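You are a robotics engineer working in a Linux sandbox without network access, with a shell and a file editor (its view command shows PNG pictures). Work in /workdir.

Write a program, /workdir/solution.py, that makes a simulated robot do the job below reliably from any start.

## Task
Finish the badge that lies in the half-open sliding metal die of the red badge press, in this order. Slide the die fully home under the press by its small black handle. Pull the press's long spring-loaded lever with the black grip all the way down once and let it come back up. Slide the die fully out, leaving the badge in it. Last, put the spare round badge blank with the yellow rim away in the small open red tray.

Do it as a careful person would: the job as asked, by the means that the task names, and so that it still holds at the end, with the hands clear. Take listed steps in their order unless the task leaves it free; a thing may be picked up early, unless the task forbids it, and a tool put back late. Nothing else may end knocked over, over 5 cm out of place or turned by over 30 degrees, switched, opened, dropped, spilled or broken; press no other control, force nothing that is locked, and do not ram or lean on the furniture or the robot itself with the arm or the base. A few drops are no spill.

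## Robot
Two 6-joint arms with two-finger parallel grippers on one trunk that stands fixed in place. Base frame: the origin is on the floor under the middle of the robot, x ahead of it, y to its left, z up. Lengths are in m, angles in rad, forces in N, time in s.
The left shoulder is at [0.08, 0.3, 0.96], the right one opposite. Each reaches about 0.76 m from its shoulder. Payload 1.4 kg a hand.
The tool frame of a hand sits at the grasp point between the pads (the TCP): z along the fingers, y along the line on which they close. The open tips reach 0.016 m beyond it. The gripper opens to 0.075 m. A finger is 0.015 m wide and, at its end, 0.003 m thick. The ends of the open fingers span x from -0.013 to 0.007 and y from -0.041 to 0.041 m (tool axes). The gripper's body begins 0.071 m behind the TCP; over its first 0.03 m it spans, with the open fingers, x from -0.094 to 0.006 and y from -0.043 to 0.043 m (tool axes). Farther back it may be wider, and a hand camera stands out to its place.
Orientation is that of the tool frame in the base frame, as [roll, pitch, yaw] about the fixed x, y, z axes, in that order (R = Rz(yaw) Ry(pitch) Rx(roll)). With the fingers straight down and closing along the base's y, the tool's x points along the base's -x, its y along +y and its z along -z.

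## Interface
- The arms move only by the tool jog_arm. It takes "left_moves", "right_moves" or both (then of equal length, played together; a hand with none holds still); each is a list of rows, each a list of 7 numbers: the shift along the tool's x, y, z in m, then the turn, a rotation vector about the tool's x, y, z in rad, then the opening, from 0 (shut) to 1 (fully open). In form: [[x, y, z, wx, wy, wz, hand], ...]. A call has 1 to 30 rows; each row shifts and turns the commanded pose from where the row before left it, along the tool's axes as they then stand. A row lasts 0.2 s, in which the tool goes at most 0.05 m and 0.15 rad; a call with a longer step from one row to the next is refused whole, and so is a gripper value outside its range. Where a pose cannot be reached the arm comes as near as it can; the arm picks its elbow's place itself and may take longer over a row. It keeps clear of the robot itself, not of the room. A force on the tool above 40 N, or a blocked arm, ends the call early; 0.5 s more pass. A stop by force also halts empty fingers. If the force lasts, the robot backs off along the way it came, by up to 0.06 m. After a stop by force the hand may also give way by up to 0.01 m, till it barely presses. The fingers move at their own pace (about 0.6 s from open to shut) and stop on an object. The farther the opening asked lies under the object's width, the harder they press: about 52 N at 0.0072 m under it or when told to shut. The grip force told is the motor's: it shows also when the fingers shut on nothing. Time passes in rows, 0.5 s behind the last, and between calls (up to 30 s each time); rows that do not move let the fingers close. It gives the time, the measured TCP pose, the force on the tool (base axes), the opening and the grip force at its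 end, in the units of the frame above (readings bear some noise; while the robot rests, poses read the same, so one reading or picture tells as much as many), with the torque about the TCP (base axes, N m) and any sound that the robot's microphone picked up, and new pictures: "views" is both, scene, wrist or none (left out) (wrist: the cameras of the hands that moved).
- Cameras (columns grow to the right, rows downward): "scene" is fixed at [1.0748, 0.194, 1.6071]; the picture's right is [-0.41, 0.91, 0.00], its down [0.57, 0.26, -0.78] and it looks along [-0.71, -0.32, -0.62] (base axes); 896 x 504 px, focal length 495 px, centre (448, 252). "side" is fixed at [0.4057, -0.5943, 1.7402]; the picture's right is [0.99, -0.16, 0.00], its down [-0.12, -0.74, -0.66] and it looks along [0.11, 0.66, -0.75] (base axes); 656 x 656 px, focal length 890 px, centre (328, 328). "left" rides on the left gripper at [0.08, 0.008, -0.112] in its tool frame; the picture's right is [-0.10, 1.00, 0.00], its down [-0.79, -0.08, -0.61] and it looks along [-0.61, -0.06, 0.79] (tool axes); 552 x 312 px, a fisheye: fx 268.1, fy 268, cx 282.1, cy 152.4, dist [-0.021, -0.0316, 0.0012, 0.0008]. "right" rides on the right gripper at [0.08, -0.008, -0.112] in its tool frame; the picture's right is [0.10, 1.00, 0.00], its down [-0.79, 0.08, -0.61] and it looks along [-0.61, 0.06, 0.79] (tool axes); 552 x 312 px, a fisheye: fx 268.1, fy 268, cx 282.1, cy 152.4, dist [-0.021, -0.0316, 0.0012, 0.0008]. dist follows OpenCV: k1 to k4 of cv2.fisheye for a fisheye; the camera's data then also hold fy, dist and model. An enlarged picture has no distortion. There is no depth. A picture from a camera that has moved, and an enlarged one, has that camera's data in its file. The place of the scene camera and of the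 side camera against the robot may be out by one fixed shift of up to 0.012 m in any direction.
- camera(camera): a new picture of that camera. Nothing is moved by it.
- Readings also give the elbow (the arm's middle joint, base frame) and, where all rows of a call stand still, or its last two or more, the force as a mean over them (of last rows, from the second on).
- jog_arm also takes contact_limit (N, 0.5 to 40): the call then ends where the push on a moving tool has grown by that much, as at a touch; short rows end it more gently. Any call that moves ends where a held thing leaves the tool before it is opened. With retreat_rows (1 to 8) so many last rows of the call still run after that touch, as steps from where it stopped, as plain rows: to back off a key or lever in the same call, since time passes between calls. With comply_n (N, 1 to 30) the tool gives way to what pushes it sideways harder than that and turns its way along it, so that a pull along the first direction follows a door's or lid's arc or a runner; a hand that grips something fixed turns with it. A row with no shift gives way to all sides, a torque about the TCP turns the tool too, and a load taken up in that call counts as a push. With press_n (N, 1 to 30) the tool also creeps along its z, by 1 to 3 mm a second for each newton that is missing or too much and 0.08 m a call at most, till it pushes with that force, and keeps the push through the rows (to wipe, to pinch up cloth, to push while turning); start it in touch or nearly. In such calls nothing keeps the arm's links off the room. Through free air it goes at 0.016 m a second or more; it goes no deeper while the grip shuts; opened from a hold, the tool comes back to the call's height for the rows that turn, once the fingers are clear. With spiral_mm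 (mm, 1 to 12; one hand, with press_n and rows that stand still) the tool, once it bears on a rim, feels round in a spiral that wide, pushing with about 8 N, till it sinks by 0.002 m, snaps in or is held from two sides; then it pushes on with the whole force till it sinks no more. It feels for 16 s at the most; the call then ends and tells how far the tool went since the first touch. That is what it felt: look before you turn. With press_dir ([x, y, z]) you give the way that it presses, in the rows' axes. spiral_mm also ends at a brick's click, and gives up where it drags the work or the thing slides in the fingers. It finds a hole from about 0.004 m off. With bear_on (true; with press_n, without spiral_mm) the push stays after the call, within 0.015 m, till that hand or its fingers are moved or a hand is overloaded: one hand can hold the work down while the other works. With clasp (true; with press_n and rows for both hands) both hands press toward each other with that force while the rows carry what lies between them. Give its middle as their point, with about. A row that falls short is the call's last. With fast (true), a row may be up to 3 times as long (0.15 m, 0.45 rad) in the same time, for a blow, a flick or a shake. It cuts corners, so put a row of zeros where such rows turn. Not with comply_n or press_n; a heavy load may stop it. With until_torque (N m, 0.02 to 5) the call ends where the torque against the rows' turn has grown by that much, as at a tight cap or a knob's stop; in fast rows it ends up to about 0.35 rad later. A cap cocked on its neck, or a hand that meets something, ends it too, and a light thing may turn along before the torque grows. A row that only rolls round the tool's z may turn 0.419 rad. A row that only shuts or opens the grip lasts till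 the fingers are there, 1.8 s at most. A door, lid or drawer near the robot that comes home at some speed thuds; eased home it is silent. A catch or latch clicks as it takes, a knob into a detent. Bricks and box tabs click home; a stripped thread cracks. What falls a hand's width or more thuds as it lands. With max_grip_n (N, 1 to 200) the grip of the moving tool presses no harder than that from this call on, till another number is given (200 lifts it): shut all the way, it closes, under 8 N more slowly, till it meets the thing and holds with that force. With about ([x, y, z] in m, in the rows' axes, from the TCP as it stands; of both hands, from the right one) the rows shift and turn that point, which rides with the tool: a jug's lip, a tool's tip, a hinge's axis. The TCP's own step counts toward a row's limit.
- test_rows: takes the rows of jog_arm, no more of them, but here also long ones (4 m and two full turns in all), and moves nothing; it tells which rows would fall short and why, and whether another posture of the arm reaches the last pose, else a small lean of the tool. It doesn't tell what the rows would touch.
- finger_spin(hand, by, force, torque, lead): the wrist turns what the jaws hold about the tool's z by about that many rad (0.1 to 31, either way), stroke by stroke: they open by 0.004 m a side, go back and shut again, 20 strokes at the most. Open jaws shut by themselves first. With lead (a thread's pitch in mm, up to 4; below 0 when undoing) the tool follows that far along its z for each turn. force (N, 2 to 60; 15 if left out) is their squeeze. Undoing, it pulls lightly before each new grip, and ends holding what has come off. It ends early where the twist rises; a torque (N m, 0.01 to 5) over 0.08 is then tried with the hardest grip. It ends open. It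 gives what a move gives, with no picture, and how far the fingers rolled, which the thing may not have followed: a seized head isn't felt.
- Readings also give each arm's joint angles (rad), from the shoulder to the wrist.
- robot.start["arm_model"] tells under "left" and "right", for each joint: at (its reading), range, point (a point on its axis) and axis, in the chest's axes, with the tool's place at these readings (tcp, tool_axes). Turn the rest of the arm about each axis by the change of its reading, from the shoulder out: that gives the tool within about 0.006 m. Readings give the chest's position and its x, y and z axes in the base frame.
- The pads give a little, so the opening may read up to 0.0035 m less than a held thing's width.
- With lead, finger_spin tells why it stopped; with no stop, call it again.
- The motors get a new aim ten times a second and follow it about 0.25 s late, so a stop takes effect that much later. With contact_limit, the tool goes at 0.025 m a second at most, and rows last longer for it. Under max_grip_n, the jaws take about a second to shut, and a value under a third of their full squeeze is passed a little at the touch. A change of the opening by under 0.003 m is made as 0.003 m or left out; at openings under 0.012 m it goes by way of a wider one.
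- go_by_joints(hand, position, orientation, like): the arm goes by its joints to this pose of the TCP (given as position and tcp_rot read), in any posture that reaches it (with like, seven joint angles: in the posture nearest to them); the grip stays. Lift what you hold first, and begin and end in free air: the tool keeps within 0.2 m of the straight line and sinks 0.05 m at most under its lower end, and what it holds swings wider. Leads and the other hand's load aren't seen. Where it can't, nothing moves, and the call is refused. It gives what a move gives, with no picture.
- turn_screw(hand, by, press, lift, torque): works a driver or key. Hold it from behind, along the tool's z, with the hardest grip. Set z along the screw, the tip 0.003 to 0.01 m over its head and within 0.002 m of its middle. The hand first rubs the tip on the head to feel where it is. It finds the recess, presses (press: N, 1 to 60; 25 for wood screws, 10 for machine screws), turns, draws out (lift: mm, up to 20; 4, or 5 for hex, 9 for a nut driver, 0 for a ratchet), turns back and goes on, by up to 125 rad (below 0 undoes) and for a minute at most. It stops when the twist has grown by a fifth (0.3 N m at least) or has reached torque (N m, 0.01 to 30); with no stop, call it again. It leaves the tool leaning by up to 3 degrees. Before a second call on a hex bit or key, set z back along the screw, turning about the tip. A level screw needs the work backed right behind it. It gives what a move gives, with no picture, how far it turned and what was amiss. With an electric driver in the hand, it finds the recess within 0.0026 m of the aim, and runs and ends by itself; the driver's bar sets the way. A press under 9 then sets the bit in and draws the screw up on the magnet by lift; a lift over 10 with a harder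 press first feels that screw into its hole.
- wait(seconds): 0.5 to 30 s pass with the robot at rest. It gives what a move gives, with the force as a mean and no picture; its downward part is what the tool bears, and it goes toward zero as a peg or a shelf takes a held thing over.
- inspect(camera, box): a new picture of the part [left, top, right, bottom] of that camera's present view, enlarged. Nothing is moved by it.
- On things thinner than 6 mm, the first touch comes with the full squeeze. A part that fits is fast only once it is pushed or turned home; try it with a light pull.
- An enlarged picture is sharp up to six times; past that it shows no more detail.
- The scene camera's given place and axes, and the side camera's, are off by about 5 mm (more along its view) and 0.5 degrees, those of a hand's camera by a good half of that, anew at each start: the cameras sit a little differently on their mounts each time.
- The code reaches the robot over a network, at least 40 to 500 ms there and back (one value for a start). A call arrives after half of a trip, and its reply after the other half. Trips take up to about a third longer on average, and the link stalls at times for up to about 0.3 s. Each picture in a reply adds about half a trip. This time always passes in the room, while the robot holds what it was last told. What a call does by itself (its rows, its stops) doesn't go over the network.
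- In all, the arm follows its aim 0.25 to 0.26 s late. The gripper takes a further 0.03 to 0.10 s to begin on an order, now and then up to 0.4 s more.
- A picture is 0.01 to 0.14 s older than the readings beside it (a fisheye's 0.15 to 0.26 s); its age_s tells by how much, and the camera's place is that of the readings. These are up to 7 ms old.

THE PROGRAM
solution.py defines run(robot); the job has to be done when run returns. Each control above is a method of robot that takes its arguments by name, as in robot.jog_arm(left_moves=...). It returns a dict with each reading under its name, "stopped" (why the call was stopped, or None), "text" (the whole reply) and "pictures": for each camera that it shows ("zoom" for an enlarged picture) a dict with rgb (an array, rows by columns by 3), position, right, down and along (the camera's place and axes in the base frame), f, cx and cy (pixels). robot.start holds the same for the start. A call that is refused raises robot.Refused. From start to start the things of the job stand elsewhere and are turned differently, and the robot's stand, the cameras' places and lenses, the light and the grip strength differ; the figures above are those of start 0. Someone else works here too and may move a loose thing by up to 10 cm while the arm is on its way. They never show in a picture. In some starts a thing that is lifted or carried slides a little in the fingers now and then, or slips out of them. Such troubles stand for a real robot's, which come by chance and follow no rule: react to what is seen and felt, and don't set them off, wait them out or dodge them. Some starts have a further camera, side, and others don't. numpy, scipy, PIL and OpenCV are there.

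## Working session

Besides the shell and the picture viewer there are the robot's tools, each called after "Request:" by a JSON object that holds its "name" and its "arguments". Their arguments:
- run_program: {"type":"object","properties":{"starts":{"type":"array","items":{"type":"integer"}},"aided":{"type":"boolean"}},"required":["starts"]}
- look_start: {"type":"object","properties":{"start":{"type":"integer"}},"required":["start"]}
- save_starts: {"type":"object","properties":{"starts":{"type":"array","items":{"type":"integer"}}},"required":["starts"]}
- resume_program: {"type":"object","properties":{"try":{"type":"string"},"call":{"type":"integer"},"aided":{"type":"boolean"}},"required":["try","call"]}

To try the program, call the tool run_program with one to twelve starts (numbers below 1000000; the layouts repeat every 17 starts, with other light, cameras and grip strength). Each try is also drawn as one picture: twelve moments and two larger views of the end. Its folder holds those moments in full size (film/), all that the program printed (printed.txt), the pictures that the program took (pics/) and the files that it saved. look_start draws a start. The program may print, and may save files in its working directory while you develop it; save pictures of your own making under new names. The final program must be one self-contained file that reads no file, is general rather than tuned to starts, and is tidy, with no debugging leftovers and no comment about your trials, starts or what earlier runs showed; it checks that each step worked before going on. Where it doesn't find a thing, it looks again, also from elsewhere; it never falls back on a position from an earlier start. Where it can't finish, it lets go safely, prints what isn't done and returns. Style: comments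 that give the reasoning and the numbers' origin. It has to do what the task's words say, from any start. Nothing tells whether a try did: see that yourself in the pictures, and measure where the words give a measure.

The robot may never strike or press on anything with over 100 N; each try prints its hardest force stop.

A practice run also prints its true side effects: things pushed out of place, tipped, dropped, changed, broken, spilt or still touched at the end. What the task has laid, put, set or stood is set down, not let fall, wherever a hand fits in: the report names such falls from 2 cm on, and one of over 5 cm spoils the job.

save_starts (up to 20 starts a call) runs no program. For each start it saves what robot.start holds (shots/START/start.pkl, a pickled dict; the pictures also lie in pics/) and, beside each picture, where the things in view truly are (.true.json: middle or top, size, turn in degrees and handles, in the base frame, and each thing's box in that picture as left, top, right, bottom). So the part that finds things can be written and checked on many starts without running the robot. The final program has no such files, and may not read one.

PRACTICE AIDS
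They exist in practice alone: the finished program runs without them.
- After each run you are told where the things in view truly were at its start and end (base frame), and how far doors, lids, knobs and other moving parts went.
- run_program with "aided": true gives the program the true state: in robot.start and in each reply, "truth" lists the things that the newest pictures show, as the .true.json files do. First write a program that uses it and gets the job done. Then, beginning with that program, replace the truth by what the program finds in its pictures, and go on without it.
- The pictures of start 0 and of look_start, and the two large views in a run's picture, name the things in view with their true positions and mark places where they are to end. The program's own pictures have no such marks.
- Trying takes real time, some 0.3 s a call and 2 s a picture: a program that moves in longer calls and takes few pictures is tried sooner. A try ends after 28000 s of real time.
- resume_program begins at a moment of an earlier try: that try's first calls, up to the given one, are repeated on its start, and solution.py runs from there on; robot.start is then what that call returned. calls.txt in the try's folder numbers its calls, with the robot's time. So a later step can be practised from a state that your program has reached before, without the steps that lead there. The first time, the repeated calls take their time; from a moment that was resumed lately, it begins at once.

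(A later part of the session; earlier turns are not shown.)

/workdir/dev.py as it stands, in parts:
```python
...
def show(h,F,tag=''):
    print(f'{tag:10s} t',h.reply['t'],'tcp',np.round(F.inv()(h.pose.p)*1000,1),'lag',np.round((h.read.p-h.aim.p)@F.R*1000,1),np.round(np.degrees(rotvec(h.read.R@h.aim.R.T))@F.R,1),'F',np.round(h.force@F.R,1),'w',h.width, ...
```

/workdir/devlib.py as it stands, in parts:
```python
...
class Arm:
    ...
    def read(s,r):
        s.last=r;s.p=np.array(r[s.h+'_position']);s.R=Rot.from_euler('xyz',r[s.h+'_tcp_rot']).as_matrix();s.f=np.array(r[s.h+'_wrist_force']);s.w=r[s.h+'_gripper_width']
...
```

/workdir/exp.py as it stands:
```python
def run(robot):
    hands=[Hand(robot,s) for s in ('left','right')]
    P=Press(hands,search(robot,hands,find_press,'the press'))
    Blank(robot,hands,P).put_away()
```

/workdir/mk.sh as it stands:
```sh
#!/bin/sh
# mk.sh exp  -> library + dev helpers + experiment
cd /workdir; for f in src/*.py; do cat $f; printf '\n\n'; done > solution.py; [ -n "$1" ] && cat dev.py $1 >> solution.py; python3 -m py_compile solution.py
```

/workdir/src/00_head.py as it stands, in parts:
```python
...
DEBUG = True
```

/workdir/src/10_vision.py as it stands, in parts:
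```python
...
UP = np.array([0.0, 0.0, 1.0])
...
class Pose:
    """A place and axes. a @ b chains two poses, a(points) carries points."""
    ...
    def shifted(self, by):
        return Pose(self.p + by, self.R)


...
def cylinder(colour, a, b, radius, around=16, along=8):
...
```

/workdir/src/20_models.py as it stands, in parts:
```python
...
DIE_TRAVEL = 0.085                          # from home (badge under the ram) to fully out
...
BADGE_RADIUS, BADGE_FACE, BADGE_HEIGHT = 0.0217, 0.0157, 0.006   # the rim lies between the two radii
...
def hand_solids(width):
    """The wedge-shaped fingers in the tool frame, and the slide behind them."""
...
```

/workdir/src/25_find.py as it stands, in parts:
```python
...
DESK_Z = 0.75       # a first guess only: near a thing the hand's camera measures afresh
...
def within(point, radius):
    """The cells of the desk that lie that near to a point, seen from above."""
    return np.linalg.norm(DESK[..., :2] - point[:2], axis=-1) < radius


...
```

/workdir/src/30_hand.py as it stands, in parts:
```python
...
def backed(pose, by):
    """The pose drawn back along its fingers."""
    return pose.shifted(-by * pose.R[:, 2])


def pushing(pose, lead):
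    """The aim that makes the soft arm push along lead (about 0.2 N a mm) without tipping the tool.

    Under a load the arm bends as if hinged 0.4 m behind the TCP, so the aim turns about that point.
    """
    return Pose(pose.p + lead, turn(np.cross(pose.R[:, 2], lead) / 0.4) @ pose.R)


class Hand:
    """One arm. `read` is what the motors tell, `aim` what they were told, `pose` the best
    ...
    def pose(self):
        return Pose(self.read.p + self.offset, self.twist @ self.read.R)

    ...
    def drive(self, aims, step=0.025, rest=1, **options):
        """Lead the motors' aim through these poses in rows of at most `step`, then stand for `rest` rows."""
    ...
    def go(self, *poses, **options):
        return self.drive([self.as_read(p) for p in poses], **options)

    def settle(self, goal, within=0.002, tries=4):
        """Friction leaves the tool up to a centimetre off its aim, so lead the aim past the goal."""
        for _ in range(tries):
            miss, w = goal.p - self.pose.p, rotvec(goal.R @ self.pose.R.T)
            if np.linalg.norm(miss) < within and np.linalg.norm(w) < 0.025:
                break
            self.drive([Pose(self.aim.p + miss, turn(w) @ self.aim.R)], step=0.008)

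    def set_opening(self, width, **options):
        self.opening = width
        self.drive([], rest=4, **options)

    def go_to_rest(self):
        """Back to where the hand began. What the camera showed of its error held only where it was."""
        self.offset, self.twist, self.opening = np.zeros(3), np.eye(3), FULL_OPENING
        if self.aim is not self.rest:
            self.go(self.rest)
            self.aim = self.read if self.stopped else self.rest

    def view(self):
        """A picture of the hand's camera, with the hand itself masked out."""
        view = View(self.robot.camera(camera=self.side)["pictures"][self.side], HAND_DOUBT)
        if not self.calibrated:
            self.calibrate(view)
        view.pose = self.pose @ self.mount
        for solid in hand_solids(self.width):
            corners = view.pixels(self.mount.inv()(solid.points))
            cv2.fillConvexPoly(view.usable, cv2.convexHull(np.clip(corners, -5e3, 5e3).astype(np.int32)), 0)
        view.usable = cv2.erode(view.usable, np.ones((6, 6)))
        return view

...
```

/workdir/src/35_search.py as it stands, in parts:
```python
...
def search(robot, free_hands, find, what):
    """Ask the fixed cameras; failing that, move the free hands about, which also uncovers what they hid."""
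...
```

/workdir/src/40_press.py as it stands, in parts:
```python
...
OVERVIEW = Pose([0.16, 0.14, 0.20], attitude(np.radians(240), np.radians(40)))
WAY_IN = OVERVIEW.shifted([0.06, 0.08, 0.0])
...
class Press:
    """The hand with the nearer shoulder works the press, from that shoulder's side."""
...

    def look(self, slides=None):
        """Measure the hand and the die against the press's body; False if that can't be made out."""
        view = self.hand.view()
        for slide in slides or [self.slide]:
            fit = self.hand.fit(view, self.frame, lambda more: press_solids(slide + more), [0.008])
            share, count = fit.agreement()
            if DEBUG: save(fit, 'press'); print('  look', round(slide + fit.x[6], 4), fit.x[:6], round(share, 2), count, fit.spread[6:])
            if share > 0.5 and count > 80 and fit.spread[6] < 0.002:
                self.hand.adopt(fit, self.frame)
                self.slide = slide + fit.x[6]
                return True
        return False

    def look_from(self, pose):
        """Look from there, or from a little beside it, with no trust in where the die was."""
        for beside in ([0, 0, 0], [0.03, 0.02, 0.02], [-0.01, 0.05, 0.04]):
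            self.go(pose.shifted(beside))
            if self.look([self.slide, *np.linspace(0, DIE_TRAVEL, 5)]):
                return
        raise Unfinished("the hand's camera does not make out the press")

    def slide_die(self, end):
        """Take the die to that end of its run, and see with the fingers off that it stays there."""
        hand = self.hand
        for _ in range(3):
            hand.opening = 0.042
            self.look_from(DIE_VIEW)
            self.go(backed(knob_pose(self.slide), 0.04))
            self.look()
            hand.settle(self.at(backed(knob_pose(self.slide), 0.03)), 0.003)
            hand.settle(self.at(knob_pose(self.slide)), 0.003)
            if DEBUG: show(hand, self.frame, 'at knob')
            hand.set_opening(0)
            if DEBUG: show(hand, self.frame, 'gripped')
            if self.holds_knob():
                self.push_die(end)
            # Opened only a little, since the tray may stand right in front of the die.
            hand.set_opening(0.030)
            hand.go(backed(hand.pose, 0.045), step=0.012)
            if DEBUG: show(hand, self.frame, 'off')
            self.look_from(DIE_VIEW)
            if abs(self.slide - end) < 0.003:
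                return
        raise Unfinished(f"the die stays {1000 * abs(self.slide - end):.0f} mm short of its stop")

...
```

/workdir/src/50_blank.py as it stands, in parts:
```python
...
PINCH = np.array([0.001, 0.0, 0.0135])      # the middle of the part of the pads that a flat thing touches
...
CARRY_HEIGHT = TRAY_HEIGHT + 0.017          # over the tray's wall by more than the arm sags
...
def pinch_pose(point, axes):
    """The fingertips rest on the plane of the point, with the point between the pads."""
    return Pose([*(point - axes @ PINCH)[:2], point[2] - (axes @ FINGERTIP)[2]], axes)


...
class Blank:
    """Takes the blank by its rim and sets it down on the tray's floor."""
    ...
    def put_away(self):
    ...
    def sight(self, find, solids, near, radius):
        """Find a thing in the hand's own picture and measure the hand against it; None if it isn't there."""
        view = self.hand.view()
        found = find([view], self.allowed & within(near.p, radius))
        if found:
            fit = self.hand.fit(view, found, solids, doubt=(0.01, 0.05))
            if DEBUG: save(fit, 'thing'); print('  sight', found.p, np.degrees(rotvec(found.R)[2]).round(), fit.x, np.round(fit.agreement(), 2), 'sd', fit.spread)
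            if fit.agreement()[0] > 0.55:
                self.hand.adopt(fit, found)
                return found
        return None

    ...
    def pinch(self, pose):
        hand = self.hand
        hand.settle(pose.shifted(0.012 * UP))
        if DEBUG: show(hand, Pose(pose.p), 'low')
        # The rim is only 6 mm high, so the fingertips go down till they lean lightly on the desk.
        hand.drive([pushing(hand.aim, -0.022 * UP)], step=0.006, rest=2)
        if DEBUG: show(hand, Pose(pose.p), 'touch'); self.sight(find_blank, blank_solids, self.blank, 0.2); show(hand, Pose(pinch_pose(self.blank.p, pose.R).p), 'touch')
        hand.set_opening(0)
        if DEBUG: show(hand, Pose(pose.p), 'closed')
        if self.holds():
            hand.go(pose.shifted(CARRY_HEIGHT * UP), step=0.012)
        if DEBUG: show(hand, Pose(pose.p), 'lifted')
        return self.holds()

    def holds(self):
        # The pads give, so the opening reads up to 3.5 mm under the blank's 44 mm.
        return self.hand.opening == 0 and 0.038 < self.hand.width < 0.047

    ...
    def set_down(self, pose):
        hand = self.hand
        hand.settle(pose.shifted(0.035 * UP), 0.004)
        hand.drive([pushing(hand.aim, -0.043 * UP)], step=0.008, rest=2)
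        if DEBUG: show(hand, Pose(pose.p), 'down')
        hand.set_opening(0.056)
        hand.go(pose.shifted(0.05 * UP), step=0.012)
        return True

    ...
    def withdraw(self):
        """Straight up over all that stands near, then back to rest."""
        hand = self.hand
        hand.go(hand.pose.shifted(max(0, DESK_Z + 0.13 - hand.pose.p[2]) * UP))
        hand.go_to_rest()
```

View /workdir/pics/m.png

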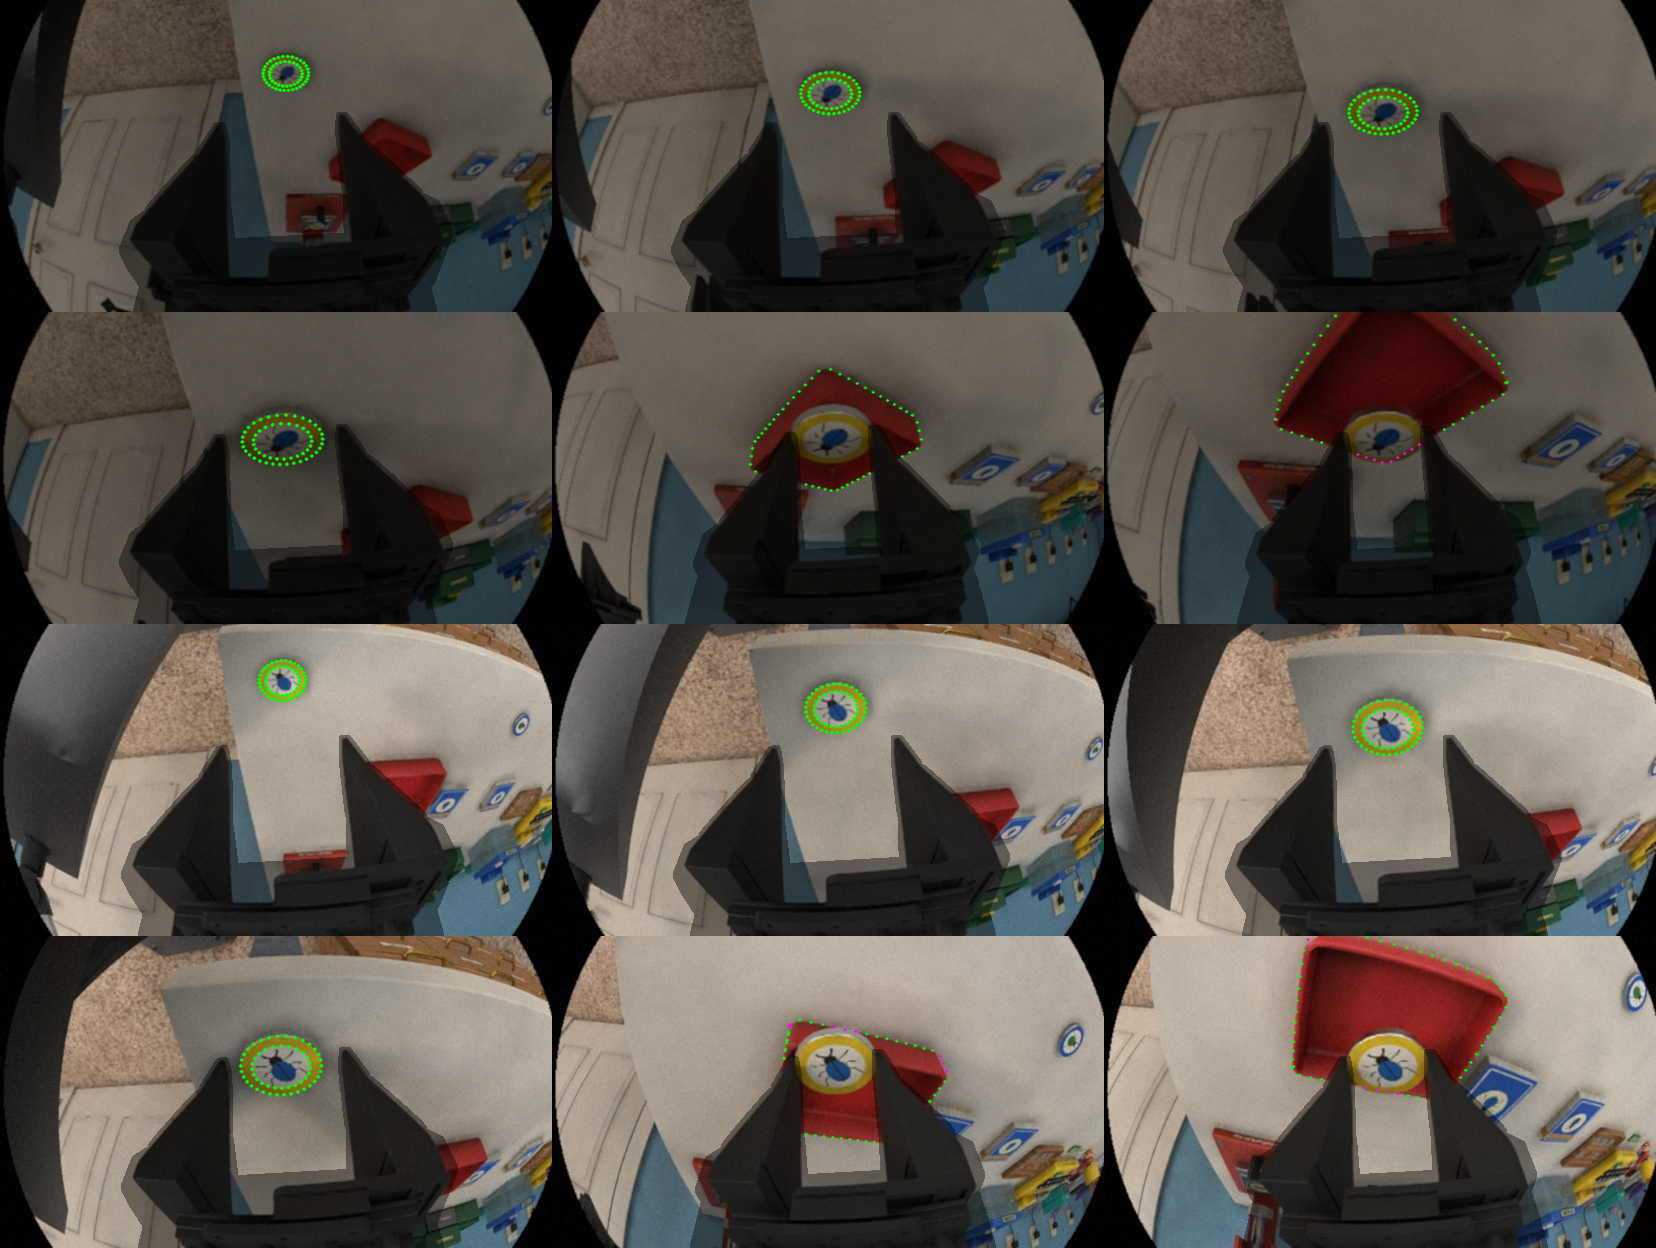

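```bash
cd /workdir && python3 - <<'E'
s=open('src/30_hand.py').read()
s=s.replace('''    def view(self):
        """A picture of the hand's camera, with the hand itself masked out."""''','''    def view(self, held=()):
        """A picture of the hand's camera, with the hand and the solids that it holds masked out."""''')
s=s.replace('''        if not self.calibrated:
''','''        if not self.calibrated and not held:
''')
s=s.replace("for solid in hand_solids(self.width):\n            corners","for solid in [*hand_solids(self.width), *held]:\n            corners")
open('src/30_hand.py','w').write(s)

s=open('src/50_blank.py').read()
s=s.replace('''        view = self.hand.view()
        found = find([view], self.allowed & within(near.p, radius))''','''        # A held blank, with 4 mm to spare, lies about level round the pinch.
        up = 0.007 * self.hand.pose.R[2]
        view = self.hand.view(self.holds() * [cylinder(None, PINCH - up, PINCH + up, BADGE_RADIUS + 0.004)])
        found = find([view], self.allowed & within(near.p, radius))''')
s=s.replace("doubt=(0.01, 0.05))","doubt=(0.01, 0.09))")
s=s.replace('''        hand.drive([pushing(hand.aim, -0.022 * UP)], step=0.006, rest=2)
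        if DEBUG: show(hand, Pose(pose.p), 'touch'); self.sight(find_blank, blank_solids, self.blank, 0.2); show(hand, Pose(pinch_pose(self.blank.p, pose.R).p), 'touch')
''','''        hand.drive([pushing(hand.aim, (pose.p[2] - hand.pose.p[2] - 0.002) * UP)], step=0.006, rest=2)
        for _ in range(3):
            if DEBUG: show(hand, Pose(pose.p), 'touch')
            before = hand.pose.p[2]
            hand.drive([pushing(hand.aim, -0.004 * UP)], rest=2)
            if before - hand.pose.p[2] < 0.001 and hand.pose.p[2] < pose.p[2] + 0.002:
                break
        if DEBUG: show(hand, Pose(pose.p), 'touch')
''')
s=s.replace('''        hand.settle(pose.shifted(0.035 * UP), 0.004)
        hand.drive([pushing(hand.aim, -0.043 * UP)], step=0.008, rest=2)
''','''        hand.settle(pose.shifted(0.038 * UP), 0.005)
        # No push here: the tray is light and would be dragged along.
        hand.settle(pose.shifted(0.001 * UP), 0.003, tries=2)
''')
s=s.replace('''        hand = self.hand
        hand.go(hand.pose.shifted(max(0, DESK_Z''','''        hand = self.hand
        if hand is None:
            return
        if self.holds():
            hand.go(pinch_pose(self.blank.p + CARRY_HEIGHT * UP, hand.pose.R))
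            self.set_down(pinch_pose(self.blank.p, hand.pose.R))
        hand.go(hand.pose.shifted(max(0, DESK_Z''')
s=s.replace('''"""Straight up over all that stands near, then back to rest."""''','''"""A blank that is still held goes back where it lay. Then straight up, and back to rest."""''')
open('src/50_blank.py','w').write(s)

s=open('src/40_press.py').read()
s=s.replace('''    def look(self, slides=None):''','''    def approach(self):
        self.go(WAY_IN)
        self.look_from(OVERVIEW)

    def withdraw(self):
        if self.hand.opening == 0:
            self.hand.set_opening(self.hand.width + 0.012)
            self.hand.go(backed(self.hand.pose, 0.08))
        self.go(WAY_IN)
        self.hand.go_to_rest()

    def look(self, slides=None):''')
open('src/40_press.py','w').write(s)
E
cat > src/60_run.py <<'E'
# ---------------------------------------------------------------- the job

def run(robot):
    hands = [Hand(robot, side) for side in ("left", "right")]
    to_do = ["slide the die home", "pull the lever", "slide the die out", "put the blank in the tray"]
    at_work = None
    try:
        at_work = press = Press(hands, search(robot, hands, find_press, "the press"))
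        press.approach()
        for step in (lambda: press.slide_die(0.0), press.pull_lever, lambda: press.slide_die(DIE_TRAVEL)):
            step()
            print("Done:", to_do.pop(0))
        press.withdraw()
        at_work = Blank(robot, hands, press)
        at_work.put_away()
        print("Done:", to_do.pop(0))
    except (Unfinished, robot.Refused) as trouble:
        print(f"Not done: {'; '.join(to_do)} ({trouble})")
        if at_work:
            at_work.withdraw()
E
echo "" > exp.py; ./mk.sh exp.py
```

```text
(no output)
```

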